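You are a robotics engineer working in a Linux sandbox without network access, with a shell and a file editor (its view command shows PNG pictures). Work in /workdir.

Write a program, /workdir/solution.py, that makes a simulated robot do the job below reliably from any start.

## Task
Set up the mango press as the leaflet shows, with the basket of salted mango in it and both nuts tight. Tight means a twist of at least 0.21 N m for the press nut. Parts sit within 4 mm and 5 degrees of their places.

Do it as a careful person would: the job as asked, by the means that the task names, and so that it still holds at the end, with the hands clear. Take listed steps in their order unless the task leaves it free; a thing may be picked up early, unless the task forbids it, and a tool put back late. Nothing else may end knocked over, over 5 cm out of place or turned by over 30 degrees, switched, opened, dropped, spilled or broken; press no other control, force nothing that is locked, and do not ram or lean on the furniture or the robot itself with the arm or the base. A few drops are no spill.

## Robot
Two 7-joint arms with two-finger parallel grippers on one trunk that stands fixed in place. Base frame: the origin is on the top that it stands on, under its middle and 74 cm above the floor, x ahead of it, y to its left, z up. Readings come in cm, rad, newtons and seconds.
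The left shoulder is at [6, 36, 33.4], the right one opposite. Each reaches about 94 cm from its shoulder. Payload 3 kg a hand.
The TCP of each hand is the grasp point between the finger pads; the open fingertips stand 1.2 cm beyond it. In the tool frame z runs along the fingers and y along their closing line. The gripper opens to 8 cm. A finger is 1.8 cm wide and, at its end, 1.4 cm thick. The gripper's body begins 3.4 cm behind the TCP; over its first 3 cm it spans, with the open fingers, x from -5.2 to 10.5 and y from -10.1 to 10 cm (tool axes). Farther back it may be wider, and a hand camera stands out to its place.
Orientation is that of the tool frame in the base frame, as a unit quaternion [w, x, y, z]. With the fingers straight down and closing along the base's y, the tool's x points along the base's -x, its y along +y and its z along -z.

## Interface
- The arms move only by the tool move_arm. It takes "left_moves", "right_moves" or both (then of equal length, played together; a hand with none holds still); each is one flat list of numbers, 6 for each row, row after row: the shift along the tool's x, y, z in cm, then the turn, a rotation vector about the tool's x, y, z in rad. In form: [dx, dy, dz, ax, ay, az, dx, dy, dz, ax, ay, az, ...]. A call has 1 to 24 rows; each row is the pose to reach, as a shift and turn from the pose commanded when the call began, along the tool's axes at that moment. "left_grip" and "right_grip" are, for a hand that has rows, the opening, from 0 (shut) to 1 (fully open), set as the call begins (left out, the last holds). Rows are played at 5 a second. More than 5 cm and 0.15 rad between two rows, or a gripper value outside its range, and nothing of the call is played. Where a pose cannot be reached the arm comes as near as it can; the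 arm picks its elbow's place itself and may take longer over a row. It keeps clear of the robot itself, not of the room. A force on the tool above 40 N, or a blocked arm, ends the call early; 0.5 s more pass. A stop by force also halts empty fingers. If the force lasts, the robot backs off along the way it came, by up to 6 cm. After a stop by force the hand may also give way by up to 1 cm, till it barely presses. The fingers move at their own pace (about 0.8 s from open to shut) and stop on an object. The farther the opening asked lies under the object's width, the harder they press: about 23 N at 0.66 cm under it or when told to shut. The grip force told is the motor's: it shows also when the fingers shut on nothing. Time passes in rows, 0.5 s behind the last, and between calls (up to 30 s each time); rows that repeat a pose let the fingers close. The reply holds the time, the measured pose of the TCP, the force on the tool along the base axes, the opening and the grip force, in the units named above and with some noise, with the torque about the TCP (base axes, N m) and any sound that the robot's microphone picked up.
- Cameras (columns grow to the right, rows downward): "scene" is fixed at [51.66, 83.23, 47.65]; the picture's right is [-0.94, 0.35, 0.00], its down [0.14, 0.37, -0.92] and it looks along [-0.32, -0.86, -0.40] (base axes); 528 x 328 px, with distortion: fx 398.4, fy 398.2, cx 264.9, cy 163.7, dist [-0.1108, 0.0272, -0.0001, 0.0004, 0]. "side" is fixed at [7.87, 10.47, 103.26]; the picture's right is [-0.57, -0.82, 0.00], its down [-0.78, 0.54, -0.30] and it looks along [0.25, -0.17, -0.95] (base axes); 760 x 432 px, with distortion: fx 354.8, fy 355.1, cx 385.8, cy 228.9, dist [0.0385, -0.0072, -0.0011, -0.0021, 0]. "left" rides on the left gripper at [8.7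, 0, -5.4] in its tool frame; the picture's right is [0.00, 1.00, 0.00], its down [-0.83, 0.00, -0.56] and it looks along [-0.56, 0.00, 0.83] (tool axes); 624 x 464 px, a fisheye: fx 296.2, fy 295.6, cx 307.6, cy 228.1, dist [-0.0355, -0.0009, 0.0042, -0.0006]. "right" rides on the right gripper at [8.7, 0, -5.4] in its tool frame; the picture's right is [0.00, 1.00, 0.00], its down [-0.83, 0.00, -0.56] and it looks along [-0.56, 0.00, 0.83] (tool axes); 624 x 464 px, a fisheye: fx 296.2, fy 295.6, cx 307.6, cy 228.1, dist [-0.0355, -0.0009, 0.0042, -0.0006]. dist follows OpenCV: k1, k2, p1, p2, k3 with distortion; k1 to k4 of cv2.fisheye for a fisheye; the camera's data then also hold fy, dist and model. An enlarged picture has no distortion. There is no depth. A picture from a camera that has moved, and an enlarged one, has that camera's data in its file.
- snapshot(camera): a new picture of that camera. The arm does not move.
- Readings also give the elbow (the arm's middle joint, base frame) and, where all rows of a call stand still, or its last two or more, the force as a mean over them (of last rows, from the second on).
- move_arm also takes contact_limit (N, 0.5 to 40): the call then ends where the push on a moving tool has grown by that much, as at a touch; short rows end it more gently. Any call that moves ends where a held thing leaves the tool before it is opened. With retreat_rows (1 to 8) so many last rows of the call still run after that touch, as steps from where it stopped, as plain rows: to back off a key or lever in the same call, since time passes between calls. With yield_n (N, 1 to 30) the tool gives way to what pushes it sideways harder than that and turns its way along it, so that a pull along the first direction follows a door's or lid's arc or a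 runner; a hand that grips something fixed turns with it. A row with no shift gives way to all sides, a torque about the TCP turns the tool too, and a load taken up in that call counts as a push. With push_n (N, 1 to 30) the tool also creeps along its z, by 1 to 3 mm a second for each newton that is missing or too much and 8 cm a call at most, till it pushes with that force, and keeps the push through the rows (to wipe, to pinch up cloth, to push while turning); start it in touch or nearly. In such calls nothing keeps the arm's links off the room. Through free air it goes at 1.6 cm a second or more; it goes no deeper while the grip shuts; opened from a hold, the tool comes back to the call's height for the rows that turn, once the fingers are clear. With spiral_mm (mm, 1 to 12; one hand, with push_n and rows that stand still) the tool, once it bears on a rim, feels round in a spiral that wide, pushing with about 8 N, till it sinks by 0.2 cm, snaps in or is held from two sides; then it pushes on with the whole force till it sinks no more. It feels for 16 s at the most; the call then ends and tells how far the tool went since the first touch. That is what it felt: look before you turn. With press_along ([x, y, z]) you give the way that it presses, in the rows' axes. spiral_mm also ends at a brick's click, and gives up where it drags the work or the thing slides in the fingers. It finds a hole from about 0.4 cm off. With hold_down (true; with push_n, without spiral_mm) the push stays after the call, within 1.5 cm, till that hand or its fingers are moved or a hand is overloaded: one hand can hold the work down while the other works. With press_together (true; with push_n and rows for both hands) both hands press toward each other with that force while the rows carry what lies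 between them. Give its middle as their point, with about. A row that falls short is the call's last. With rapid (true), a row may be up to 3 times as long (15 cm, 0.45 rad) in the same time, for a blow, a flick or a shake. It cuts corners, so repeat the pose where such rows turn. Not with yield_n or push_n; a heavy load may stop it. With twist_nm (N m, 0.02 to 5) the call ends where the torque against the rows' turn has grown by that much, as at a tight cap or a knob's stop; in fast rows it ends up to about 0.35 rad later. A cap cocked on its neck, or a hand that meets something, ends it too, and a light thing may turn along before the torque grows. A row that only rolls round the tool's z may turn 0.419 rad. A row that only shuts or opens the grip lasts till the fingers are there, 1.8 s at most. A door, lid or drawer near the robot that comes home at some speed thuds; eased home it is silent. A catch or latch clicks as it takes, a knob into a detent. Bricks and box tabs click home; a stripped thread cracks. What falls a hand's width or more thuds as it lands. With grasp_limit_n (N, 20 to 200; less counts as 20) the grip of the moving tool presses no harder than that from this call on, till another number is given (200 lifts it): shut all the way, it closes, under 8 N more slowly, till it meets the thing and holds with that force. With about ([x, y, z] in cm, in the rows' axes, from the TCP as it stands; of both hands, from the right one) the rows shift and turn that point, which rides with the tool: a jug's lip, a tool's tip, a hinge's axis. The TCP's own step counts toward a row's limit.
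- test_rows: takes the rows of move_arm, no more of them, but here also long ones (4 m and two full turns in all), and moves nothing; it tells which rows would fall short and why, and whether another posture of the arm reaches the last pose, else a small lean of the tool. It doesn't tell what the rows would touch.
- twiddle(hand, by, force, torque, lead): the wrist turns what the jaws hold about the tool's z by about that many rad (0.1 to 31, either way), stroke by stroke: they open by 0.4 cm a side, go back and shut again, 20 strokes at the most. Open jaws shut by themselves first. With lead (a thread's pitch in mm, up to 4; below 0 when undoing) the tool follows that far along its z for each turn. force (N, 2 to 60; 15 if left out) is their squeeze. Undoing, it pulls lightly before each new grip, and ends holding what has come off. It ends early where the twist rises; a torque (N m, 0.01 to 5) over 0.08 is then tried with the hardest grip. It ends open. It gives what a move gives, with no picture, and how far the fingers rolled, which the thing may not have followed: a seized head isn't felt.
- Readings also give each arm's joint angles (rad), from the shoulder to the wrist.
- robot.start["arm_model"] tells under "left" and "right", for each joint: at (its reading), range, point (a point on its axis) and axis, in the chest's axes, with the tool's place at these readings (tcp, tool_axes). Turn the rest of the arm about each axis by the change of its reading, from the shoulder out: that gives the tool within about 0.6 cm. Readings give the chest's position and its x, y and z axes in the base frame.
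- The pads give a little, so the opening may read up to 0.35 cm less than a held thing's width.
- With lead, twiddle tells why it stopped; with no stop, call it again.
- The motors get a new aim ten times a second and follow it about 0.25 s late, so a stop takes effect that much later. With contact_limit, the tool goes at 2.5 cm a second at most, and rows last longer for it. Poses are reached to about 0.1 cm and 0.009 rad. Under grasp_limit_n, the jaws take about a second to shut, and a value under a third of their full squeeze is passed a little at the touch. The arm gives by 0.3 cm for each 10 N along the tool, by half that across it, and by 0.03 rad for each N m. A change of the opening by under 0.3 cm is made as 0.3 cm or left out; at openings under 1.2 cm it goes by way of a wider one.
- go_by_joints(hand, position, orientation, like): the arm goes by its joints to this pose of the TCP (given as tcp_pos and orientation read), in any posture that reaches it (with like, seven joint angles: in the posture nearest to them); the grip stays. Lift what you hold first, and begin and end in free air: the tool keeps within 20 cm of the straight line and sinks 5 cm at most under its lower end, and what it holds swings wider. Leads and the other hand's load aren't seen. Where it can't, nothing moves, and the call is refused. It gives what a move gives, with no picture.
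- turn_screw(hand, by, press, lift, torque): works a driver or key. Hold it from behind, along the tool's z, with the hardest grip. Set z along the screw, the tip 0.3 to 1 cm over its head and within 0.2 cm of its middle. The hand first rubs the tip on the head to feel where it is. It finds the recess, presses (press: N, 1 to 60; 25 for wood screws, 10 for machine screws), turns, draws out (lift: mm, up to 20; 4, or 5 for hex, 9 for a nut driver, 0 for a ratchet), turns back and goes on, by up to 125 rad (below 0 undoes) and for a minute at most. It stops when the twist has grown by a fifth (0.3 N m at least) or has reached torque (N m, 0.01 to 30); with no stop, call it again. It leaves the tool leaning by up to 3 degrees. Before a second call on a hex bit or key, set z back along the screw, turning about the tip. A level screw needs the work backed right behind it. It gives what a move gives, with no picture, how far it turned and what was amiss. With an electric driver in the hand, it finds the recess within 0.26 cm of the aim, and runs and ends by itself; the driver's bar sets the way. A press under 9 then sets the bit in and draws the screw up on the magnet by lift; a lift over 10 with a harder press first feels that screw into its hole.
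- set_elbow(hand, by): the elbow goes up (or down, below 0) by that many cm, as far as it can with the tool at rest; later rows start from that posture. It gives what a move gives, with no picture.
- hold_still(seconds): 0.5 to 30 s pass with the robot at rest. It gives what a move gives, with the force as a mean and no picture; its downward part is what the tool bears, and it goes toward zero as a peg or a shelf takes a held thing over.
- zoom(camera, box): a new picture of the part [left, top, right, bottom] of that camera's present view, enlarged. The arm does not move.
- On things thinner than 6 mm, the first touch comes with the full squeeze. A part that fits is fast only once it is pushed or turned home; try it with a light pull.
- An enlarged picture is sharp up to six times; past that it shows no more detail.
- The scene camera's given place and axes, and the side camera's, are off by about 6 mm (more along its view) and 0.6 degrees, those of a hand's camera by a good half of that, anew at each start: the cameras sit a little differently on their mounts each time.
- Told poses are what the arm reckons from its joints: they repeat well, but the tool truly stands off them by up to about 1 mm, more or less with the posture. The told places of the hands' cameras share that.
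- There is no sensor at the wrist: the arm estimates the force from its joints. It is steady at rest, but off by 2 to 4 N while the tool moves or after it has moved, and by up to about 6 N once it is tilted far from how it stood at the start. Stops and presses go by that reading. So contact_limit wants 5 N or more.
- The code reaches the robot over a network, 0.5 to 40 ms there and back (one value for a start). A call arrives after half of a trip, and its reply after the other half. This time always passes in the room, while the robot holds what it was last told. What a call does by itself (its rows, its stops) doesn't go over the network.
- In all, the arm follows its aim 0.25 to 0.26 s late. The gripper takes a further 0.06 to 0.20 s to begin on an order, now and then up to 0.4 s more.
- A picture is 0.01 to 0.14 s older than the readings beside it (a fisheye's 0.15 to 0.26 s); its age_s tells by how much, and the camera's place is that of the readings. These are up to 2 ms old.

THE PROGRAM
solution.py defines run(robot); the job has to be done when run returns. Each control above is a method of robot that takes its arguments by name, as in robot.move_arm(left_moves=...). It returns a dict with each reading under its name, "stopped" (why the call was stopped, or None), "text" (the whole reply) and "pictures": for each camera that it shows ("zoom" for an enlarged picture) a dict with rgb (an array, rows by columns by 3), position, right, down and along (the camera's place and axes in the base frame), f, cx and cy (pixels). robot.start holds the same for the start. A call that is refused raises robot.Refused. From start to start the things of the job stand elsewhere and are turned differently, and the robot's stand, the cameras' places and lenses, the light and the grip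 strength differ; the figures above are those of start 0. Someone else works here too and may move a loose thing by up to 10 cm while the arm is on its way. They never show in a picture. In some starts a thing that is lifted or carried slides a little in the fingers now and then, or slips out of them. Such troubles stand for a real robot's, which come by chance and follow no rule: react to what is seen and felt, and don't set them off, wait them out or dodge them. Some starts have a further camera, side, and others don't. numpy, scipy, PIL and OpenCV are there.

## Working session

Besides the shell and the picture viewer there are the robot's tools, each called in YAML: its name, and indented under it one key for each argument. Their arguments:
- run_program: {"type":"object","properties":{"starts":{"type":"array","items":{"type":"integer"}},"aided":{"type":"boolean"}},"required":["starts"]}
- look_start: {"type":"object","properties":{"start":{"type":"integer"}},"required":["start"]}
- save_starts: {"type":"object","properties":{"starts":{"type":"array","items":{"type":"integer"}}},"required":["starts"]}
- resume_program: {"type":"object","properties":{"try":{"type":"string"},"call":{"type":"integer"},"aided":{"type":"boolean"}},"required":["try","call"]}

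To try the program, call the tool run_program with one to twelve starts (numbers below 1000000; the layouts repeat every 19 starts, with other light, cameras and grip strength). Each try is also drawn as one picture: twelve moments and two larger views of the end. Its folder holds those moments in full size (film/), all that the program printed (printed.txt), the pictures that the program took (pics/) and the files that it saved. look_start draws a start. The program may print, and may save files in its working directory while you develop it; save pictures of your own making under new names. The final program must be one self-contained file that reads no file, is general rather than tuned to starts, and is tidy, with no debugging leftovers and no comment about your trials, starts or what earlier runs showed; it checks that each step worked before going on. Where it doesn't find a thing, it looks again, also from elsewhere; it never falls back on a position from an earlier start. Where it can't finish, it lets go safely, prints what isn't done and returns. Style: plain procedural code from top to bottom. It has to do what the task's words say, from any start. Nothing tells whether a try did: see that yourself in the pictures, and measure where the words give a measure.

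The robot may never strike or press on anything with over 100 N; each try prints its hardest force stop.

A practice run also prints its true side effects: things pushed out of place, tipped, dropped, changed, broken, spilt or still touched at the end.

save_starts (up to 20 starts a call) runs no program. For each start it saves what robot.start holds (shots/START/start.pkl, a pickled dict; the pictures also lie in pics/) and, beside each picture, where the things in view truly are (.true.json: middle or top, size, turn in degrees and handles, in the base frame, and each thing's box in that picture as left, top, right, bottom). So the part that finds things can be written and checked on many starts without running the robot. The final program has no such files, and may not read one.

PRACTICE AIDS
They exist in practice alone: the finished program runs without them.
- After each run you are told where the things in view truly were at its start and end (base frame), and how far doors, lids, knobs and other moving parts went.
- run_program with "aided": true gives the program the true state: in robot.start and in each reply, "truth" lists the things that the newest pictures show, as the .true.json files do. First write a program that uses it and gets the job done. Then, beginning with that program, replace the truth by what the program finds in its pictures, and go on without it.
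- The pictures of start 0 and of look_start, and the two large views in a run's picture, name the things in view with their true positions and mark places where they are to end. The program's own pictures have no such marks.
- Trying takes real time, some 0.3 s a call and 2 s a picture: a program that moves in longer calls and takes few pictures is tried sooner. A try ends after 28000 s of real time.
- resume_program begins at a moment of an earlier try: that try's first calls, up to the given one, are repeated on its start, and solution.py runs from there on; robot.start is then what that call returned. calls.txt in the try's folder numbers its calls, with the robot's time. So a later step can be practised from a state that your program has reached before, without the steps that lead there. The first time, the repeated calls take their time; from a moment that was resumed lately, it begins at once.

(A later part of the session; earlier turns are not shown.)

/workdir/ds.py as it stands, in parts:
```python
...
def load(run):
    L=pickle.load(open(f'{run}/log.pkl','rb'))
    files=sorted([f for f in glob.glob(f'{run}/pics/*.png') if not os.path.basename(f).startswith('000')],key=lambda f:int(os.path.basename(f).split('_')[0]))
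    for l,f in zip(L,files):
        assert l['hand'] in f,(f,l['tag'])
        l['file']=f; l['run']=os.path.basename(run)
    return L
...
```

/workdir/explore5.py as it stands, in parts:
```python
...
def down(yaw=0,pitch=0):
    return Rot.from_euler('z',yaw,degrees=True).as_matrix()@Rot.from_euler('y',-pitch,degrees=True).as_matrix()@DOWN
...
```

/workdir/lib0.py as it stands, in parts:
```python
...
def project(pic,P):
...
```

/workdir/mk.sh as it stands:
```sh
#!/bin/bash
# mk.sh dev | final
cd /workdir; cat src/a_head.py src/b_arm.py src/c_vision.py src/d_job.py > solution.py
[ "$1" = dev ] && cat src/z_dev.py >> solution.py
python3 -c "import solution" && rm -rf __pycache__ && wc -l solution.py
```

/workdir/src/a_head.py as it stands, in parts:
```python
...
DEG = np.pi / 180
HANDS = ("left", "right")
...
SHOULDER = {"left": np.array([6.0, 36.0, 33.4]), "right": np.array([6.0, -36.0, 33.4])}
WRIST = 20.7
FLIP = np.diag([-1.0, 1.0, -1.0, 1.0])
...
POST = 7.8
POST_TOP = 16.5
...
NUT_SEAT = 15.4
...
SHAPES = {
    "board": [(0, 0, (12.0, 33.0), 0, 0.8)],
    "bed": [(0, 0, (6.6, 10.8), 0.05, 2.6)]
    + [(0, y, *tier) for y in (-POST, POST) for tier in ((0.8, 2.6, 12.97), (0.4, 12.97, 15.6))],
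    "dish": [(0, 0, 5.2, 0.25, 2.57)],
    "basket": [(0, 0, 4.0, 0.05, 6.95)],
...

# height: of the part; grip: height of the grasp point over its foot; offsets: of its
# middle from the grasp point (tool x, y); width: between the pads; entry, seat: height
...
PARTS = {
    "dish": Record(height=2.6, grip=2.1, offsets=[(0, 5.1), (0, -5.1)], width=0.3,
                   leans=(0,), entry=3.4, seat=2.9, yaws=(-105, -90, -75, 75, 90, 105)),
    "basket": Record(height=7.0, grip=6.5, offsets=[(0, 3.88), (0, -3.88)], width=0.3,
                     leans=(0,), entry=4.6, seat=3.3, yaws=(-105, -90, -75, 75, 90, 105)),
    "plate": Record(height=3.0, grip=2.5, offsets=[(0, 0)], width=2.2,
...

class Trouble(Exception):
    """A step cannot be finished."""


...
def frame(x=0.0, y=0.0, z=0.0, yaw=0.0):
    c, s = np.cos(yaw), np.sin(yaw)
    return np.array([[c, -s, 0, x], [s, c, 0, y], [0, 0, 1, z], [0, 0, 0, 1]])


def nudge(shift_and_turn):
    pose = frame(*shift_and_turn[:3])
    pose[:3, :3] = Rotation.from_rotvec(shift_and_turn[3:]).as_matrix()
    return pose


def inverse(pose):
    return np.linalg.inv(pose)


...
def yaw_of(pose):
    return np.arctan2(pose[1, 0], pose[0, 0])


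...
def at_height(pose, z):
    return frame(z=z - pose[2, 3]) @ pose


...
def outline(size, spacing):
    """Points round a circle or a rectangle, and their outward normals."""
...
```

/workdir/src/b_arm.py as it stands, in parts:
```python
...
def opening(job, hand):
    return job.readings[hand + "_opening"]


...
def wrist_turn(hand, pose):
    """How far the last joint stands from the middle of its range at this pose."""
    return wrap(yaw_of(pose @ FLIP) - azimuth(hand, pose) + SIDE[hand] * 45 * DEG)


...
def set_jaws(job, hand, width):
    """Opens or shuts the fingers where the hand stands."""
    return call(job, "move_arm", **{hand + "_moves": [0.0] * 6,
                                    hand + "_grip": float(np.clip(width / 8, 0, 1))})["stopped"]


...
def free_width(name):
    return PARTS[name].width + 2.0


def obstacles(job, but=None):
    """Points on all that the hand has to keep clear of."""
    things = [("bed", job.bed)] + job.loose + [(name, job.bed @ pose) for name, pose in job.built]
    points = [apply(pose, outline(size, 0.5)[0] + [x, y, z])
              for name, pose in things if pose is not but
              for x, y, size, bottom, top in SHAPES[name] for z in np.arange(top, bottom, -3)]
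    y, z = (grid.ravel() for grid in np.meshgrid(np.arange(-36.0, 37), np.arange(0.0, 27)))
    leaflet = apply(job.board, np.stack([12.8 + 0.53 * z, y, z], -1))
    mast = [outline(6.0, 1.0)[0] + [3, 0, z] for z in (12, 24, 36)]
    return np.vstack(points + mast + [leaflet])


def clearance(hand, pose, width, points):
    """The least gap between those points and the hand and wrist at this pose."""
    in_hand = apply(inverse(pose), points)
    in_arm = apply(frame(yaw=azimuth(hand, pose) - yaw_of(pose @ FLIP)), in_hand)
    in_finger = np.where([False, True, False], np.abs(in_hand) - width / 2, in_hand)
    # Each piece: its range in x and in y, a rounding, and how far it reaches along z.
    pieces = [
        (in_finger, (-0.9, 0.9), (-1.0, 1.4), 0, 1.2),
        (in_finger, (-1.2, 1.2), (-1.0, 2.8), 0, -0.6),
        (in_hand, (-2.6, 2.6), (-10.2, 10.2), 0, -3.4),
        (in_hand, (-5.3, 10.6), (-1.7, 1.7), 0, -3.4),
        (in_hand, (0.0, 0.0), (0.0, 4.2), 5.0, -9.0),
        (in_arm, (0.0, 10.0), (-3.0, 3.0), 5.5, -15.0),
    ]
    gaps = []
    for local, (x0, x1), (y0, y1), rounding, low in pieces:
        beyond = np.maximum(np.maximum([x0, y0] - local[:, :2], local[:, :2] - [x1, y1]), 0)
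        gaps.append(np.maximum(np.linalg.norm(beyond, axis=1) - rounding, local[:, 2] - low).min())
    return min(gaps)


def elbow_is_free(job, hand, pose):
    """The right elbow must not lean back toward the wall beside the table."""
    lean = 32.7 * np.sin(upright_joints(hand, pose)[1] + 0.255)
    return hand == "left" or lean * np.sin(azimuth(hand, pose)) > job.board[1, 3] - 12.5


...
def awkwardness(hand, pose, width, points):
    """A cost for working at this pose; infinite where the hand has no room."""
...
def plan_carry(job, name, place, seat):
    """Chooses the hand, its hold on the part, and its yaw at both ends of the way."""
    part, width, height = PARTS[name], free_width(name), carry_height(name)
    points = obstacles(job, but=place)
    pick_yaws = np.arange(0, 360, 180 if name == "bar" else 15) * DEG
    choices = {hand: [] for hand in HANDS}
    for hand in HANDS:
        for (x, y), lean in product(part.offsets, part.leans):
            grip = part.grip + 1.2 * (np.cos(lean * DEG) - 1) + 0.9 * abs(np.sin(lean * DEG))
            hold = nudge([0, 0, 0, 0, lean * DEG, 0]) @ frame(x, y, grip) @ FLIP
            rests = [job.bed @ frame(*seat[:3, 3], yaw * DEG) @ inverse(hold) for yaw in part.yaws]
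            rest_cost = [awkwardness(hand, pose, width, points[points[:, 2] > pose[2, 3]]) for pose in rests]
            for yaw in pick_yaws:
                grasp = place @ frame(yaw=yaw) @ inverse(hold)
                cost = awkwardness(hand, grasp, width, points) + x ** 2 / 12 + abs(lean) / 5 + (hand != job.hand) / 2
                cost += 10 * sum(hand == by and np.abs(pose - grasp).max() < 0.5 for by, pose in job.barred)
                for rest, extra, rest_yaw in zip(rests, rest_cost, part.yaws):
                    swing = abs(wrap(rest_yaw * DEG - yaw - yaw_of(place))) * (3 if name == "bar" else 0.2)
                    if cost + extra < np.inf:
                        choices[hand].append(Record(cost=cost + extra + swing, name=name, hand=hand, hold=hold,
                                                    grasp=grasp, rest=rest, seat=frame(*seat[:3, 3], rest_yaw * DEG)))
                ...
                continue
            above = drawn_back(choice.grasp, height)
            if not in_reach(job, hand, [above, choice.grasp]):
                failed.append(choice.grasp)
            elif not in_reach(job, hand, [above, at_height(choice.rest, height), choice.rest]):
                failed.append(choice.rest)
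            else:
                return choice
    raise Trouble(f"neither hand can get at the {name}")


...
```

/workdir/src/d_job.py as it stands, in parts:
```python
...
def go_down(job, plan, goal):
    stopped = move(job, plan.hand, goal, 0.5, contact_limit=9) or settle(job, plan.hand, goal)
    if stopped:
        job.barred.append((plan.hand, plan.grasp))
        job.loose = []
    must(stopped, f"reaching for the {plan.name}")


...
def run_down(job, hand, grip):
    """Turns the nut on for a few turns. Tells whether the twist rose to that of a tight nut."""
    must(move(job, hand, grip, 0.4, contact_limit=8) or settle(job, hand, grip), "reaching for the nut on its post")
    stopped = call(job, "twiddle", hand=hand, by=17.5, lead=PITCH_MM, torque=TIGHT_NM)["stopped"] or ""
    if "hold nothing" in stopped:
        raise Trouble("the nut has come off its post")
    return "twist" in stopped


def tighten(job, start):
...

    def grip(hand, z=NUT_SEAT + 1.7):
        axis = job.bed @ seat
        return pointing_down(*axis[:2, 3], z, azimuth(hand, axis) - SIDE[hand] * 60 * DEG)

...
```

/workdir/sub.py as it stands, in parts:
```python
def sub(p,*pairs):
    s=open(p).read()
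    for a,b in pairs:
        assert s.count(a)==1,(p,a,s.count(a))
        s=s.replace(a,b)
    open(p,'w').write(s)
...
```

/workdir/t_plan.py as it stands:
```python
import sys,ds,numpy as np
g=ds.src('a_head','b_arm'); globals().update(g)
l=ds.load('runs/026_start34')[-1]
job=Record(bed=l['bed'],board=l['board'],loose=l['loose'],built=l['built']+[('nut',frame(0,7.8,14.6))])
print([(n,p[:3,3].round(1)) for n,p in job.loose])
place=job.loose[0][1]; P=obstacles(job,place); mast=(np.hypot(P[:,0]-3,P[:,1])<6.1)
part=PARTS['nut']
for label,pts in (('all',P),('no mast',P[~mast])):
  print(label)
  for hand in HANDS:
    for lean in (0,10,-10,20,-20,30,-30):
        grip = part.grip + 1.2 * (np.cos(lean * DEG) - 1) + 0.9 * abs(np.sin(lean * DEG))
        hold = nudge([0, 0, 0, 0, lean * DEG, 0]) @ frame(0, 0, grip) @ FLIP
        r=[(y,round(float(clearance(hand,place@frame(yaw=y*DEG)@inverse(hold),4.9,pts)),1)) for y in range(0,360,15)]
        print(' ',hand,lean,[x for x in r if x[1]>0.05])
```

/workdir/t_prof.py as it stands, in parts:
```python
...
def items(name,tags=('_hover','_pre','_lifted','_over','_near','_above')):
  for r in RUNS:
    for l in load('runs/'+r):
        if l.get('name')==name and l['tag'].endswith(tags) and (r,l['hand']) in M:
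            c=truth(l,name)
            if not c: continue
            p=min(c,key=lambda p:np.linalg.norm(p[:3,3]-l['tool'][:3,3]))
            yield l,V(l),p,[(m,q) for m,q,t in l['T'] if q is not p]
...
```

View /workdir/m.png

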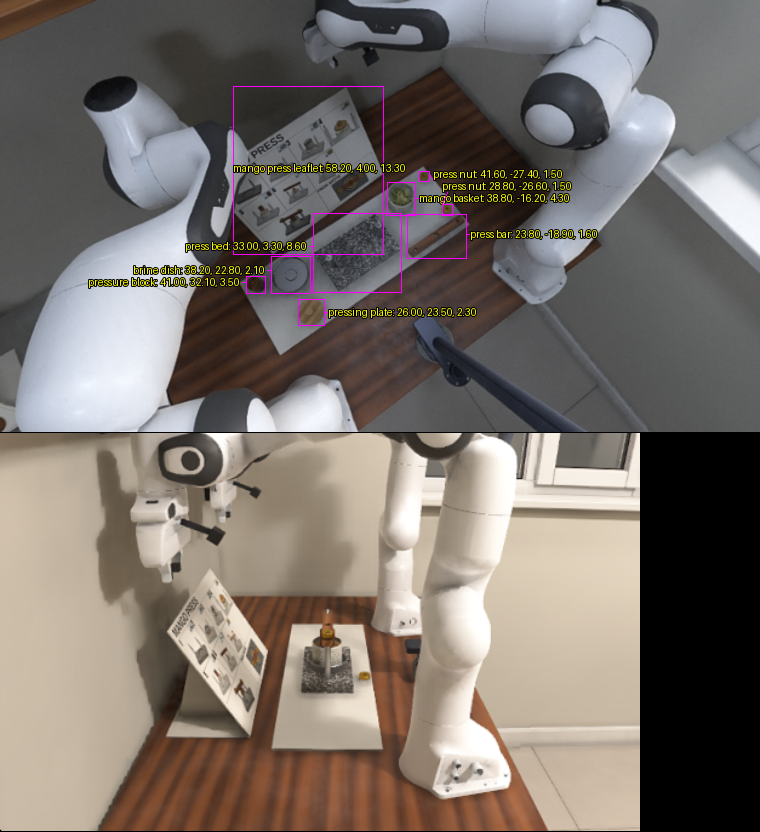

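```bash
cd /workdir && python3 - <<'P'
import json,numpy as np,cv2
from lib0 import project
def cam(n):
    j=json.load(open(f'start0/pics/000_{n}.json')); return j
for n in ('scene','side'): print({k:v for k,v in cam(n).items() if k!='rgb'})
import pickle
S=pickle.load(open('shots/0/start.pkl','rb'))
ims=[]
for n,box in (('scene',(290,0,430,190)),('side',(390,290,610,432))):
    pic=S['pictures'][n]; im=np.ascontiguousarray(pic['rgb'][:,:,::-1])
    s=4
    big=cv2.resize(im[box[1]:box[3],box[0]:box[2]],None,fx=s,fy=s,interpolation=cv2.INTER_CUBIC)
    for x,col in ((0,(0,255,0)),(3,(0,255,255)),(6,(0,128,255)),(9,(0,0,255))):
        P=np.array([[x,0,z] for z in range(0,80,5)],float)
        for p in project(pic,P): cv2.circle(big,(int((p[0]-box[0]+.5)*s),int((p[1]-box[1]+.5)*s)),3,col,-1)
    ims.append(cv2.copyMakeBorder(big,0,760-big.shape[0],0,0,0))
cv2.imwrite('m.png',np.hstack(ims))
P
```

```text
{'position': [51.66, 83.23, 47.65], 'right': [-0.9378, 0.3473, 0.0], 'down': [0.138, 0.3725, -0.9177], 'along': [-0.3187, -0.8606, -0.3972], 'f': 398.4, 'cx': 264.9, 'cy': 163.7, 'fy': 398.2, 'dist': [-0.1108, 0.0272, -0.0001, 0.0004, 0], 'model': 'radial', 'age_s': 0.028}
{'position': [7.87, 10.47, 103.26], 'right': [-0.5696, -0.8219, 0.0], 'down': [-0.7831, 0.5427, -0.3037], 'along': [0.2496, -0.173, -0.9528], 'f': 354.8, 'cx': 385.8, 'cy': 228.9, 'fy': 355.1, 'dist': [0.0385, -0.0072, -0.0011, -0.0021, 0], 'model': 'radial', 'age_s': 0.041}
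```

View /workdir/m.png

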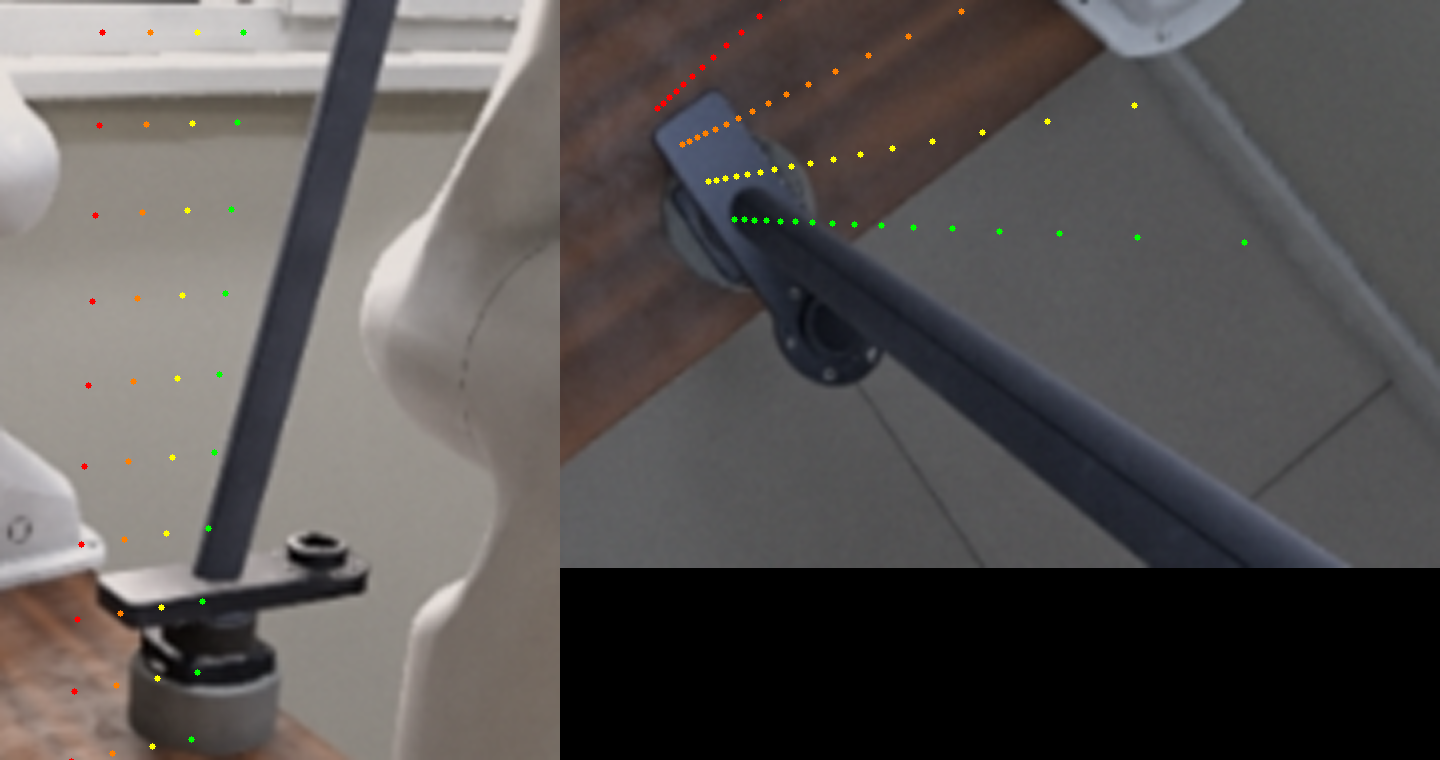

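```bash
cd /workdir && cat sub.py && python3 - <<'P'
from sub import sub,func
sub('src/b_arm.py',
 ('''    mast = [outline(6.0, 1.0)[0] + [3, 0, z] for z in (12, 24, 36)]
''','''    mast = [outline(size, 0.5)[0] + [0, 0, z] for size, z in ((5.8, 6), ((7.8, 2.4), 12), (2.0, 20), (2.0, 30))]
'''))
P
cat > t_plan2.py <<'P'
import sys,ds,numpy as np,pickle,json,glob
g=ds.src('a_head','b_arm'); globals().update(g)
# for every layout: best clearance per loose part with the press built up to that step
NAMES={'brine dish':'dish','mango basket':'basket','pressing plate':'plate','pressure block':'block','press bar':'bar','press nut':'nut','press bed':'bed'}
for s in range(19):
    T={}
    for f in glob.glob(f'shots/{s}/pics/*.true.json'):
        j=json.load(open(f)); j=j if isinstance(j,list) else j['things']
        for t in j:
            if t['name'] in NAMES: T[(NAMES[t['name']],tuple(np.round(t['centre'][:2],0)))]=t
    parts=[(n,frame(*t['centre'][:2],0.8,(t['yaw']+(90 if n=='bed' else 0))*DEG)) for (n,_),t in T.items()]
    bed=[p for n,p in parts if n=='bed'][0]; bed=frame(*bed[:3,3])
    job=Record(bed=bed,board=at_height(bed,0),loose=[x for x in parts if x[0]!='bed'],built=[])
    out=[]
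    for name,y in [("dish", 0), ("basket", 0), ("plate", 0), ("block", 0), ("bar", 0), ("nut", POST), ("nut", -POST)]:
        c=[x for x in job.loose if x[0]==name]
        if c:
            place=c[0][1]; part=PARTS[name]; P=obstacles(job,place); best=(99,)
            for hand in HANDS:
                for (x,yy),lean in product(part.offsets,part.leans):
                    grip = part.grip + 1.2 * (np.cos(lean * DEG) - 1) + 0.9 * abs(np.sin(lean * DEG))
                    hold = nudge([0, 0, 0, 0, lean * DEG, 0]) @ frame(x, yy, grip) @ FLIP
                    for yaw in range(0,360,180 if name=='bar' else 15):
                        gr=place@frame(yaw=yaw*DEG)@inverse(hold)
                        if abs(wrist_turn(hand,gr))>155*DEG or not elbow_is_free(job,hand,gr): continue
                        k=awkwardness(hand,gr,free_width(name),P)+x*x/12+abs(lean)/5
                        if k<best[0]: best=(k,lean,clearance(hand,gr,free_width(name),P))
            if best[0]>3.2: out.append(f"{name}@{np.round(place[:2,3]).tolist()} "+' '.join(f'{v:.1f}' for v in best))
            job.loose=[x for x in job.loose if x is not c[0]]
        else: out.append(name+'?')
        job.built.append((name,frame(0,y,PARTS[name].seat-0.8,90*DEG)))
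    print(s,np.round(bed[:2,3],1),out)
P
time python3 t_plan2.py
```

```text
def sub(p,*pairs):
    s=open(p).read()
    for a,b in pairs:
        assert s.count(a)==1,(p,a,s.count(a))
        s=s.replace(a,b)
    open(p,'w').write(s)
def func(p,name,new):
    import re
    s=open(p).read(); m=re.search(r'^def %s\(.*?(?=^\S|\Z)'%name,s.replace('\ndef ','\ndef '),re.S|re.M)
    i=s.index('def %s('%name); m=re.search(r'\n\n\n(?=\S)|\Z',s[i:]); j=i+m.start()
    open(p,'w').write(s[:i]+new.strip('\n')+(s[j:] if s[j:] else '\n'))
0 [33.   3.3] []Traceback (most recent call last):
  File "/workdir/t_plan2.py", line 12, in <module>
    bed=[p for n,p in parts if n=='bed'][0]; bed=frame(*bed[:3,3])
        ~~~~~~~~~~~~~~~~~~~~~~~~~~~~~~~~^^^
IndexError: list index out of range

real	0m2.119s
user	0m2.127s
sys	0m0.111s
```

```bash
cd /workdir && cat tbl.py | head -30; ls shots/1/pics; for r in runs/*; do echo -n "$(basename $r) "; done
```

```text
import pickle,json,glob,sys
for s in [int(a) for a in sys.argv[1:]]:
    d=pickle.load(open(f'shots/{s}/start.pkl','rb'))
    T={}
    for f in glob.glob(f'shots/{s}/pics/*.true.json'):
        for t in json.load(open(f))['things']:
            T[(t['name'],str(t['centre']))]=t
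    print(s,len(d['pictures']),' '.join(f"{t['name'].split()[-1]}({t['centre'][0]},{t['centre'][1]},{t['yaw']:.0f})" for k,t in sorted(T.items())))
000_left.json
000_left.png
000_left.true.json
000_right.json
000_right.png
000_right.true.json
000_scene.json
000_scene.png
000_scene.true.json
000_side.json
000_side.png
000_side.true.json
002_start0 003_start0 004_start0 005_start0 006_start0 007_start0 008_start0 009_start0 010_start0 011_start1 012_start1 013_start1 014_start1 015_start1 016_start1 017_start13 017_start17 017_start4 017_start9 018_start17 019_start19 019_start20 019_start21 019_start22 019_start23 019_start24 019_start25 019_start26 019_start27 019_start28 019_start29 019_start30 020_start20 020_start4 021_start24 021_start28 021_start31 021_start32 021_start33 021_start34 021_start35 021_start36 022_start36 023_start31 024_start28 025_start24 026_start33 026_start34 026_start36 026_start37 026_start38 026_start39 026_start40 026_start41 
```

```bash
cd /workdir && python3 - <<'P'
import glob,pickle,numpy as np
lay={}
for r in sorted(glob.glob('runs/019*')+glob.glob('runs/02[016]*')):
    s=int(r.split('start')[1]); L=pickle.load(open(r+'/log.pkl','rb'))
    parts=[]
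    for e in L[:8]:
        for t in e.get('T',[]):
            n,p=t[0],t[1]
            if not any(n==m and np.linalg.norm(p[:2,3]-q[:2,3])<1 for m,q in parts): parts.append((n,p))
    if len(parts)==8: lay.setdefault(s%19,parts)
    else: print(r,len(parts),L[0].keys())
print(sorted(lay))
pickle.dump(lay,open('layouts.pkl','wb'))
P
```

```text
[0, 1, 2, 3, 4, 5, 6, 7, 8, 9, 10, 11, 12, 13, 14, 15, 16, 17, 18]
```

```bash
cd /workdir && python3 - <<'P'
s=open('t_plan2.py').read()
i=s.index('    T={}'); j=s.index('    bed=[p for')
s=s[:i]+"    parts=[(n,frame(*p[:2,3],0.8,yaw_of(p))) for n,p in pickle.load(open('layouts.pkl','rb'))[s]]\n"+s[j:]
open('t_plan2.py','w').write(s)
P
time python3 t_plan2.py
```

```text
0 [33.   3.3] []
1 [33.   3.3] ['block@[27.0, 34.0] 3.6 0.0 7.5', 'nut@[22.0, -1.0] 4.2 0.0 1.2', 'nut@[31.0, -12.0] 5.1 10.0 2.1']
2 [33.  -1.7] ['nut@[29.0, -22.0] 3.5 -10.0 2.7']
3 [33.   3.3] ['nut@[22.0, -4.0] 3.3 0.0 1.8']
4 [33.   3.3] []
5 [33.   3.3] ['nut@[23.0, -3.0] 5.5 0.0 0.9']
6 [33.   3.3] ['nut@[32.0, -21.0] 3.7 -10.0 2.6']
7 [33.   3.3] ['nut@[31.0, -21.0] 3.3 -10.0 3.1']
8 [33.   3.3] ['block@[38.0, 33.0] 3.9 -12.0 3.7', 'nut@[30.0, -13.0] 3.3 0.0 1.8']
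9 [33.  -6.7] ['bar@[24.0, -29.0] 4.1 0.0 1.2', 'nut@[43.0, -36.0] 8.2 10.0 0.8', 'nut@[32.0, -28.0] 4.9 -10.0 2.9']
10 [33.   3.3] ['block@[32.0, 33.0] 4.0 0.0 5.4']
11 [33.   3.3] ['block@[36.0, 32.0] 4.3 0.0 3.8']
12 [33.   3.3] ['block@[35.0, 33.0] 4.4 0.0 3.0']
13 [28.   3.3] ['block@[32.0, 33.0] 4.0 0.0 2.8', 'nut@[17.0, -2.0] 6.4 0.0 0.7']
14 [33.   3.3] ['nut@[30.0, -13.0] 3.3 0.0 1.8']
15 [28.  -1.7] ['nut@[18.0, 2.0] 13.2 10.0 0.4']
16 [33.   3.3] ['bar@[24.0, -19.0] 6.2 8.0 0.9', 'nut@[30.0, -13.0] 3.3 0.0 1.8']
17 [28.  -6.7] ['bar@[19.0, -29.0] 8.0 0.0 0.7', 'nut@[24.0, -27.0] 4.3 -10.0 2.3', 'nut@[23.0, -33.0] 3.9 0.0 1.8']
18 [28.   8.3] ['dish@[33.0, 28.0] 4.2 0.0 1.3', 'block@[32.0, 37.0] 5.3 0.0 2.8', 'nut@[25.0, -12.0] 3.4 -10.0 2.9']
real	0m26.720s
user	0m26.840s
sys	0m0.052s
```

```bash
cd /workdir && cat > t_map.py <<'P'
import sys,ds,numpy as np
g=ds.src('a_head','b_arm'); globals().update(g)
name=sys.argv[1]; bx,by=float(sys.argv[2]),float(sys.argv[3])
bed=frame(bx,by,0.8); job=Record(bed=bed,board=at_height(bed,0),loose=[],built=[])
for n,y in [("dish", 0), ("basket", 0), ("plate", 0), ("block", 0), ("bar", 0)]:
    if n==name: break
    job.built.append((n,frame(0,y,PARTS[n].seat-0.8,90*DEG)))
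P=obstacles(job); part=PARTS[name]
leans=eval(sys.argv[4]) if len(sys.argv)>4 else part.leans
ys=np.arange(-16,17,2)
print('     '+' '.join(f'{y:7d}' for y in ys))
for dx in (-13,-11.5,-10,-9,-4,0,4,9,10,11.5):
    row=[]
    for dy in ys:
        r=SHAPES[name][0][2]+0.5
        if abs(dx)<6.6+r and abs(dy)<10.8+r: row.append('       '); continue
        place=frame(bx+dx,by+dy,0.8); best=(-9,0)
        near=P[np.hypot(P[:,0]-place[0,3],P[:,1]-place[1,3])<30][::2]
        for hand in HANDS:
            for (x,yy),lean in product(part.offsets,leans):
                grip = part.grip + 1.2 * (np.cos(lean * DEG) - 1) + 0.9 * abs(np.sin(lean * DEG))
                hold = nudge([0, 0, 0, 0, lean * DEG, 0]) @ frame(x, yy, grip) @ FLIP
                for yaw in range(0,360,15):
                    gr=place@frame(yaw=yaw*DEG)@inverse(hold)
                    if abs(wrist_turn(hand,gr))>155*DEG or not elbow_is_free(job,hand,gr): continue
                    if np.linalg.norm((gr @ frame(z=-WRIST))[:2, 3] - SHOULDER[hand][:2])<32: continue
                    k=clearance(hand,gr,free_width(name),near)
                    if min(k,1.5)>min(best[0],1.5)+0.05: best=(k,lean)
        row.append(f'{min(best[0],9):3.1f}/{best[1]:<3d}')
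    print(f'{dx:5.1f}',' '.join(row),flush=True)
P
(timeout 550 python3 t_map.py nut 28 -1.7 "(0,10,-10,20,-20,30,-30,40,-40)" > a.txt &  timeout 550 python3 t_map.py nut 33 3.3 "(0,10,-10,20,-20,30,-30,40,-40)" > b.txt; wait); cat a.txt b.txt; python3 t_plan.py | head -20
```

```text
         -16     -14     -12     -10      -8      -6      -4      -2       0       2       4       6       8      10      12      14      16
-13.0 3.8/0   2.1/0   2.1/0   2.1/0   2.1/0   1.7/0   1.5/0   1.3/0   1.1/-10 1.4/0   1.5/0   1.1/0   2.1/0   2.1/0   2.1/0   2.1/0   3.8/0  
-11.5 2.3/0   2.1/0   2.0/0   1.8/0   1.8/0   1.8/0   1.6/0   1.4/-10 1.0/0   1.4/-10 1.3/0   1.8/0   1.8/0   1.8/0   2.0/0   2.1/0   2.3/0  
-10.0 1.8/0   1.8/0   1.8/0   1.6/10  1.2/0   1.2/0   0.4/10  1.1/10  0.3/10  0.2/10  1.0/10  0.9/0   1.5/0   1.4/0   1.8/0   1.8/0   1.8/0  
 -9.0 1.8/0   2.2/10  1.8/10  1.4/10  0.9/10  0.8/10  1.0/10  0.1/10  0.1/10  0.0/0   0.1/0   0.6/0   1.0/10  1.0/10  2.2/10  1.5/0   1.8/0  
 -4.0 2.5/10  1.9/10                                                                                                          1.5/-40 2.2/10 
  0.0 2.2/10  1.1/40                                                                                                          1.1/40  1.7/10 
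  4.0 1.7/-10 1.0/10                                                                                                          1.2/10  1.7/-20
  9.0 1.2/0   1.2/0   0.5/0   0.2/-10 0.0/0   0.0/0   0.0/0   0.0/0   0.0/0   0.0/0   0.0/0   0.0/0   0.0/0   0.2/-10 0.5/0   1.2/0   1.2/0  
 10.0 0.9/10  0.6/0   0.5/0   0.1/0   0.0/0   0.0/0   0.0/0   0.0/0   0.0/0   0.0/0   0.0/0   0.0/0   0.0/0   0.1/0   0.6/0   0.6/0   0.9/10 
 11.5 0.5/10  0.3/10  0.1/10  0.0/0   0.0/0   0.0/0   0.0/0   0.0/0   0.0/0   0.0/0   0.0/0   0.0/0   0.0/0   0.0/0   0.1/10  0.1/10  0.5/10 
         -16     -14     -12     -10      -8      -6      -4      -2       0       2       4       6       8      10      12      14      16
-13.0 3.8/0   2.1/0   2.1/0   2.1/0   1.8/0   1.6/0   1.6/0   1.6/0   1.6/0   2.1/0   2.0/-10 2.1/0   2.1/0   2.1/0   2.1/0   2.1/0   3.8/0  
-11.5 2.3/0   2.1/0   2.0/0   1.8/0   1.8/0   1.8/0   1.5/0   1.5/20  1.6/20  1.5/10  1.8/0   1.8/0   1.8/0   1.8/0   2.0/0   2.1/0   2.3/0  
-10.0 1.9/0   1.8/0   1.8/0   2.3/10  2.3/10  1.6/10  1.1/10  1.1/10  1.1/10  1.6/20  1.2/10  1.5/10  2.3/10  2.3/10  1.8/0   1.8/0   1.8/0  
 -9.0 1.8/0   1.7/0   1.8/10  1.4/10  1.4/10  1.2/10  1.0/10  0.6/20  1.1/20  1.1/20  1.0/10  1.2/10  1.4/10  1.4/10  2.2/10  1.6/0   1.8/0  
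 -4.0 2.2/10  1.5/-40                                                                                                         1.5/-40 2.2/10 
  0.0 2.2/10  1.6/20                                                                                                          1.1/40  1.7/20 
  4.0 1.7/-10 1.3/10                                                                                                          1.2/10  1.5/10 
  9.0 1.2/0   1.2/0   0.5/0   0.2/-10 0.0/0   0.0/0   0.0/0   0.0/0   0.0/0   0.0/0   0.0/0   0.0/0   0.0/0   0.2/-10 0.5/0   0.8/0   1.2/0  
 10.0 0.9/10  0.6/0   0.5/0   0.1/0   0.0/0   0.0/0   0.0/0   0.0/0   0.0/0   0.0/0   0.0/0   0.0/0   0.0/0   0.1/0   0.6/0   0.6/0   0.8/10 
 11.5 0.5/10  0.3/10  0.1/10  0.0/0   0.0/0   0.0/0   0.0/0   0.0/0   0.0/0   0.0/0   0.0/0   0.0/0   0.0/0   0.0/0   0.0/0   0.1/10  0.5/10 
[('nut', array([18. ,  1.7,  0.8]))]
all
  left 0 [(345, 0.1)]
  left 10 [(345, 0.3)]
  left -10 [(195, 0.1)]
  left 20 []
  left -20 []
  left 30 []
  left -30 []
  right 0 [(345, 0.1)]
  right 10 [(345, 0.3)]
  right -10 [(195, 0.1)]
  right 20 []
  right -20 []
  right 30 []
  right -30 []
no mast
  left 0 [(0, 0.1), (15, 0.4), (345, 0.1)]
  left 10 [(0, 1.2), (15, 1.1), (345, 1.1)]
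  left -10 [(195, 0.1)]
```

```bash
cd /workdir && python3 - <<'P'
from sub import sub,func
sub('src/b_arm.py',
 ('''        (in_hand, (-5.3, 10.6), (-1.7, 1.7), 0, -3.4),
''','''        (in_hand, (0.0, 10.6), (-1.7, 1.7), 0, -3.4),
        (in_hand, (-5.3, 0.0), (-1.7, 1.7), 0, -4.5),
'''))
P
python3 t_plan.py | head -9; python3 t_plan2.py
```

```text
[('nut', array([18. ,  1.7,  0.8]))]
all
  left 0 [(345, 0.3)]
  left 10 [(345, 0.3)]
  left -10 [(195, 0.1)]
  left 20 []
  left -20 []
  left 30 []
  left -30 []
0 [33.   3.3] []
1 [33.   3.3] ['block@[27.0, 34.0] 3.6 0.0 7.5', 'nut@[22.0, -1.0] 4.2 0.0 1.2', 'nut@[31.0, -12.0] 5.1 10.0 2.1']
2 [33.  -1.7] ['nut@[29.0, -22.0] 3.5 -10.0 2.7']
3 [33.   3.3] ['nut@[22.0, -4.0] 3.3 0.0 1.8']
4 [33.   3.3] []
5 [33.   3.3] ['nut@[23.0, -3.0] 4.4 0.0 1.2']
6 [33.   3.3] ['nut@[32.0, -21.0] 3.7 -10.0 3.0']
7 [33.   3.3] ['nut@[31.0, -21.0] 3.3 -10.0 3.1']
8 [33.   3.3] ['block@[38.0, 33.0] 3.9 -12.0 3.7', 'nut@[30.0, -13.0] 3.3 0.0 1.8']
9 [33.  -6.7] ['bar@[24.0, -29.0] 4.1 0.0 1.2', 'nut@[43.0, -36.0] 5.8 10.0 1.4', 'nut@[32.0, -28.0] 4.9 -10.0 2.9']
10 [33.   3.3] ['block@[32.0, 33.0] 4.0 0.0 5.4']
11 [33.   3.3] ['block@[36.0, 32.0] 4.3 0.0 3.8']
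12 [33.   3.3] ['block@[35.0, 33.0] 4.4 0.0 3.0']
13 [28.   3.3] ['block@[32.0, 33.0] 4.0 0.0 2.8', 'nut@[17.0, -2.0] 6.4 0.0 0.7']
14 [33.   3.3] ['nut@[30.0, -13.0] 3.3 0.0 1.8']
15 [28.  -1.7] ['nut@[18.0, 2.0] 10.7 0.0 0.4']
16 [33.   3.3] ['bar@[24.0, -19.0] 6.2 8.0 0.9', 'nut@[30.0, -13.0] 3.3 0.0 1.8']
17 [28.  -6.7] ['bar@[19.0, -29.0] 8.0 0.0 0.7', 'nut@[24.0, -27.0] 4.3 -10.0 2.3', 'nut@[23.0, -33.0] 3.9 0.0 1.8']
18 [28.   8.3] ['dish@[33.0, 28.0] 3.8 0.0 1.5', 'block@[32.0, 37.0] 5.3 0.0 2.8', 'nut@[25.0, -12.0] 3.4 -10.0 2.9']
```

```bash
cd /workdir && cat > t_plan3.py <<'P'
import sys,ds,numpy as np,inspect
s=open('src/a_head.py').read()+open('src/b_arm.py').read().replace('    return min(gaps)','    return np.round(gaps,1)')
g={}; exec(s,g); globals().update(g)
l=ds.load('runs/026_start34')[-1]
job=Record(bed=l['bed'],board=l['board'],loose=l['loose'],built=l['built']+[('nut',frame(0,7.8,14.6))])
place=job.loose[0][1]; P=obstacles(job,place); print(place[:3,3],job.bed[:3,3])
part=PARTS['nut']
for hand in HANDS:
  for lean in (0,10,-10):
    grip = part.grip + 1.2 * (np.cos(lean * DEG) - 1) + 0.9 * abs(np.sin(lean * DEG))
    hold = nudge([0, 0, 0, 0, lean * DEG, 0]) @ frame(0, 0, grip) @ FLIP
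    for y in (-40,-30,-22,-15,0,15,22,30,40):
        gr=place@frame(yaw=y*DEG)@inverse(hold)
        print(hand,lean,y,round(yaw_of(gr@FLIP)/DEG),clearance(hand,gr,4.9,P),round(wrist_turn(hand,gr)/DEG),np.linalg.norm((gr @ frame(z=-WRIST))[:2, 3] - SHOULDER[hand][:2]).round())
P
python3 t_plan3.py
```

```text
[17.98482049  1.70291467  0.79916585] [28.05685517 -1.78225629  0.76222729]
left 0 -40 -40 [0.3 0.  0.1 2.4 1.1 1.  1. ] 76 36.0
left 0 -30 -30 [0.8 0.  1.9 2.6 1.2 1.5 1. ] 86 36.0
left 0 -22 -22 [1.2 0.4 2.2 1.6 1.2 1.6 1. ] 94 36.0
left 0 -15 -15 [1.6 1.  2.2 0.3 1.2 1.7 1. ] 101 36.0
left 0 0 0 [2.5 2.2 2.2 0.  1.1 1.7 1. ] 116 36.0
left 0 15 15 [1.6 1.  1.  0.  1.2 1.7 1. ] 131 36.0
left 0 22 22 [1.2 0.4 0.2 0.  1.2 1.7 1. ] 138 36.0
left 0 30 30 [0.8 0.  0.1 0.2 1.4 1.7 1. ] 146 36.0
left 0 40 40 [0.3 0.  0.  1.9 2.2 1.7 1. ] 156 36.0
left 10 -40 -40 [0.4 0.  1.  2.6 1.8 2.2 2.3] 76 33.0
left 10 -30 -30 [0.9 0.  2.2 2.7 1.9 2.7 2.6] 86 34.0
left 10 -22 -22 [1.3 0.5 2.4 1.6 2.1 2.9 2.8] 94 34.0
left 10 -15 -15 [1.7 1.1 2.6 0.3 2.1 2.9 2.9] 101 34.0
left 10 0 0 [2.7 2.4 2.7 0.  1.8 2.9 2.3] 116 35.0
left 10 15 15 [1.8 1.1 1.5 0.  2.1 2.8 2. ] 131 36.0
left 10 22 22 [1.4 0.5 0.8 0.  2.1 2.4 2. ] 138 37.0
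left 10 30 30 [0.9 0.  0.6 0.  2.1 1.9 2.1] 146 37.0
left 10 40 40 [0.4 0.  0.  1.9 2.3 1.3 2.4] 156 38.0
left -10 -40 -40 [ 0.2  0.   0.   2.2  0.  -0.8 -0.1] 76 39.0
left -10 -30 -30 [ 0.6  0.   0.   2.4  0.  -0.5 -0.4] 86 39.0
left -10 -22 -22 [ 1.   0.3  0.8  1.8  0.  -0.3 -0.6] 94 39.0
left -10 -15 -15 [ 1.4  0.7  1.6  1.   0.   0.  -0.7] 101 38.0
left -10 0 0 [ 2.3  2.   1.6  1.1  0.   0.3 -0.9] 116 38.0
left -10 15 15 [ 1.4  0.8  0.4  1.   0.4  0.5 -0.9] 131 37.0
left -10 22 22 [ 1.   0.3  0.   1.1  0.5  0.6 -1. ] 138 36.0
left -10 30 30 [ 0.6  0.   0.   1.5  1.1  0.8 -1. ] 146 36.0
left -10 40 40 [ 0.3  0.   0.   2.2  1.4  1.  -1. ] 156 35.0
right 0 -40 -40 [0.3 0.  0.1 2.4 1.1 1.  1.8] -157 40.0
right 0 -30 -30 [0.8 0.  1.9 2.6 1.2 1.5 1.8] -147 40.0
right 0 -22 -22 [1.2 0.4 2.2 1.6 1.2 1.6 1.8] -139 40.0
right 0 -15 -15 [1.6 1.  2.2 0.3 1.2 1.7 1.8] -132 40.0
right 0 0 0 [2.5 2.2 2.2 0.  1.1 1.7 1.8] -117 40.0
right 0 15 15 [1.6 1.  1.  0.  1.2 1.7 1.8] -102 40.0
right 0 22 22 [1.2 0.4 0.2 0.  1.2 1.7 1.8] -95 40.0
right 0 30 30 [0.8 0.  0.1 0.2 1.4 1.7 1.8] -87 40.0
right 0 40 40 [0.3 0.  0.  1.9 2.2 1.7 1.8] -77 40.0
right 10 -40 -40 [0.4 0.  1.  2.6 1.8 2.2 1.5] -157 41.0
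right 10 -30 -30 [0.9 0.  2.2 2.7 1.9 2.7 1.2] -147 40.0
right 10 -22 -22 [1.3 0.5 2.4 1.6 2.1 2.9 1.1] -139 40.0
right 10 -15 -15 [1.7 1.1 2.6 0.3 2.1 2.9 1.1] -132 40.0
right 10 0 0 [2.7 2.4 2.7 0.  1.8 2.9 1.3] -117 39.0
right 10 15 15 [1.8 1.1 1.5 0.  2.1 2.8 1.9] -102 38.0
right 10 22 22 [1.4 0.5 0.8 0.  2.1 2.4 2.2] -95 37.0
right 10 30 30 [0.9 0.  0.6 0.  2.1 1.9 2.7] -87 37.0
right 10 40 40 [0.4 0.  0.  1.9 2.3 1.3 2.7] -77 37.0
right -10 -40 -40 [ 0.2  0.   0.   2.2  0.  -0.8  0.1] -157 38.0
right -10 -30 -30 [ 0.6  0.   0.   2.4  0.  -0.5  0.1] -147 39.0
right -10 -22 -22 [ 1.   0.3  0.8  1.8  0.  -0.3  0.1] -139 39.0
right -10 -15 -15 [1.4 0.7 1.6 1.  0.  0.  0.2] -132 40.0
right -10 0 0 [ 2.3  2.   1.6  1.1  0.   0.3 -0. ] -117 41.0
right -10 15 15 [ 1.4  0.8  0.4  1.   0.4  0.5 -0.5] -102 42.0
right -10 22 22 [ 1.   0.3  0.   1.1  0.5  0.6 -0.6] -95 42.0
right -10 30 30 [ 0.6  0.   0.   1.5  1.1  0.8 -0.7] -87 42.0
right -10 40 40 [ 0.3  0.   0.   2.2  1.4  1.  -0.7] -77 43.0
```

```bash
cd /workdir && python3 - <<'P'
from sub import sub,func
s=open('src/a_head.py').read()
i=s.index('# height: of the part;'); j=s.index('class Trouble')
s=s[:i]+'''# How each part is taken and set down.
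#   grip: height of the grasp point over its foot
#   width: of the part between the pads
#   offsets: of its middle from the grasp point, along the tool's x and y
#   leans, yaw_step: the leans of the hand and the step between its yaws at the pick, in degrees
#   yaws: of the hand at the press, in degrees
#   entry, seat: height of its foot where it meets the press and where it comes to rest
PARTS = {
    "dish": Record(height=2.6, grip=2.1, width=0.3, offsets=[(0, 5.1), (0, -5.1)],
                   leans=(0,), yaw_step=15, yaws=(-105, -90, -75, 75, 90, 105), entry=3.4, seat=2.9),
    "basket": Record(height=7.0, grip=6.5, width=0.3, offsets=[(0, 3.88), (0, -3.88)],
                     leans=(0,), yaw_step=15, yaws=(-105, -90, -75, 75, 90, 105), entry=4.6, seat=3.3),
    "plate": Record(height=3.0, grip=2.5, width=2.2, offsets=[(0, 0)],
                    leans=(0, -10, 10, -20, 20), yaw_step=15, yaws=(-130, -50, 50, 130), entry=10.3, seat=8.5),
    "block": Record(height=5.4, grip=3.6, width=4.0, offsets=[(0, 0)],
                    leans=(0, -12, 12, -24, 24), yaw_step=15, yaws=(-130, -50, 50, 130), entry=11.5, seat=9.3),
    "bar": Record(height=1.6, grip=1.4, width=2.8, offsets=[(x, 0) for x in (0, -3, 3, -5.5, 5.5, -8, 8)],
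                  leans=(0, -8, 8, -14, 14), yaw_step=180, yaws=(-90, 90), entry=POST_TOP, seat=13.8),
    "nut": Record(height=1.4, grip=1.35, width=2.9, offsets=[(0, 0)],
                  leans=range(-30, 31, 10), yaw_step=5, yaws=range(-180, 180, 30), entry=POST_TOP, seat=16.1),
}


'''+s[j:]
open('src/a_head.py','w').write(s)
sub('src/b_arm.py',
 ('''    pick_yaws = np.arange(0, 360, 180 if name == "bar" else 15) * DEG
''',''),
 ('for yaw in pick_yaws:','for yaw in np.arange(0, 360, part.yaw_step) * DEG:'),
 ('''    raise Trouble(f"neither hand can get at the {name}")''','''    job.loose = []
    raise Trouble(f"neither hand can get at the {name}")'''))
sub('src/d_job.py',
 ('z=NUT_SEAT + 1.7','z=NUT_SEAT + 1.9'),
 ('''    if "hold nothing" in stopped:
''','''    if opening(job, hand) < PARTS["nut"].width + 0.6:
        set_jaws(job, hand, free_width("nut"))
    if "hold nothing" in stopped:
'''))
P
./mk.sh dev
```

```text
1151 solution.py
```

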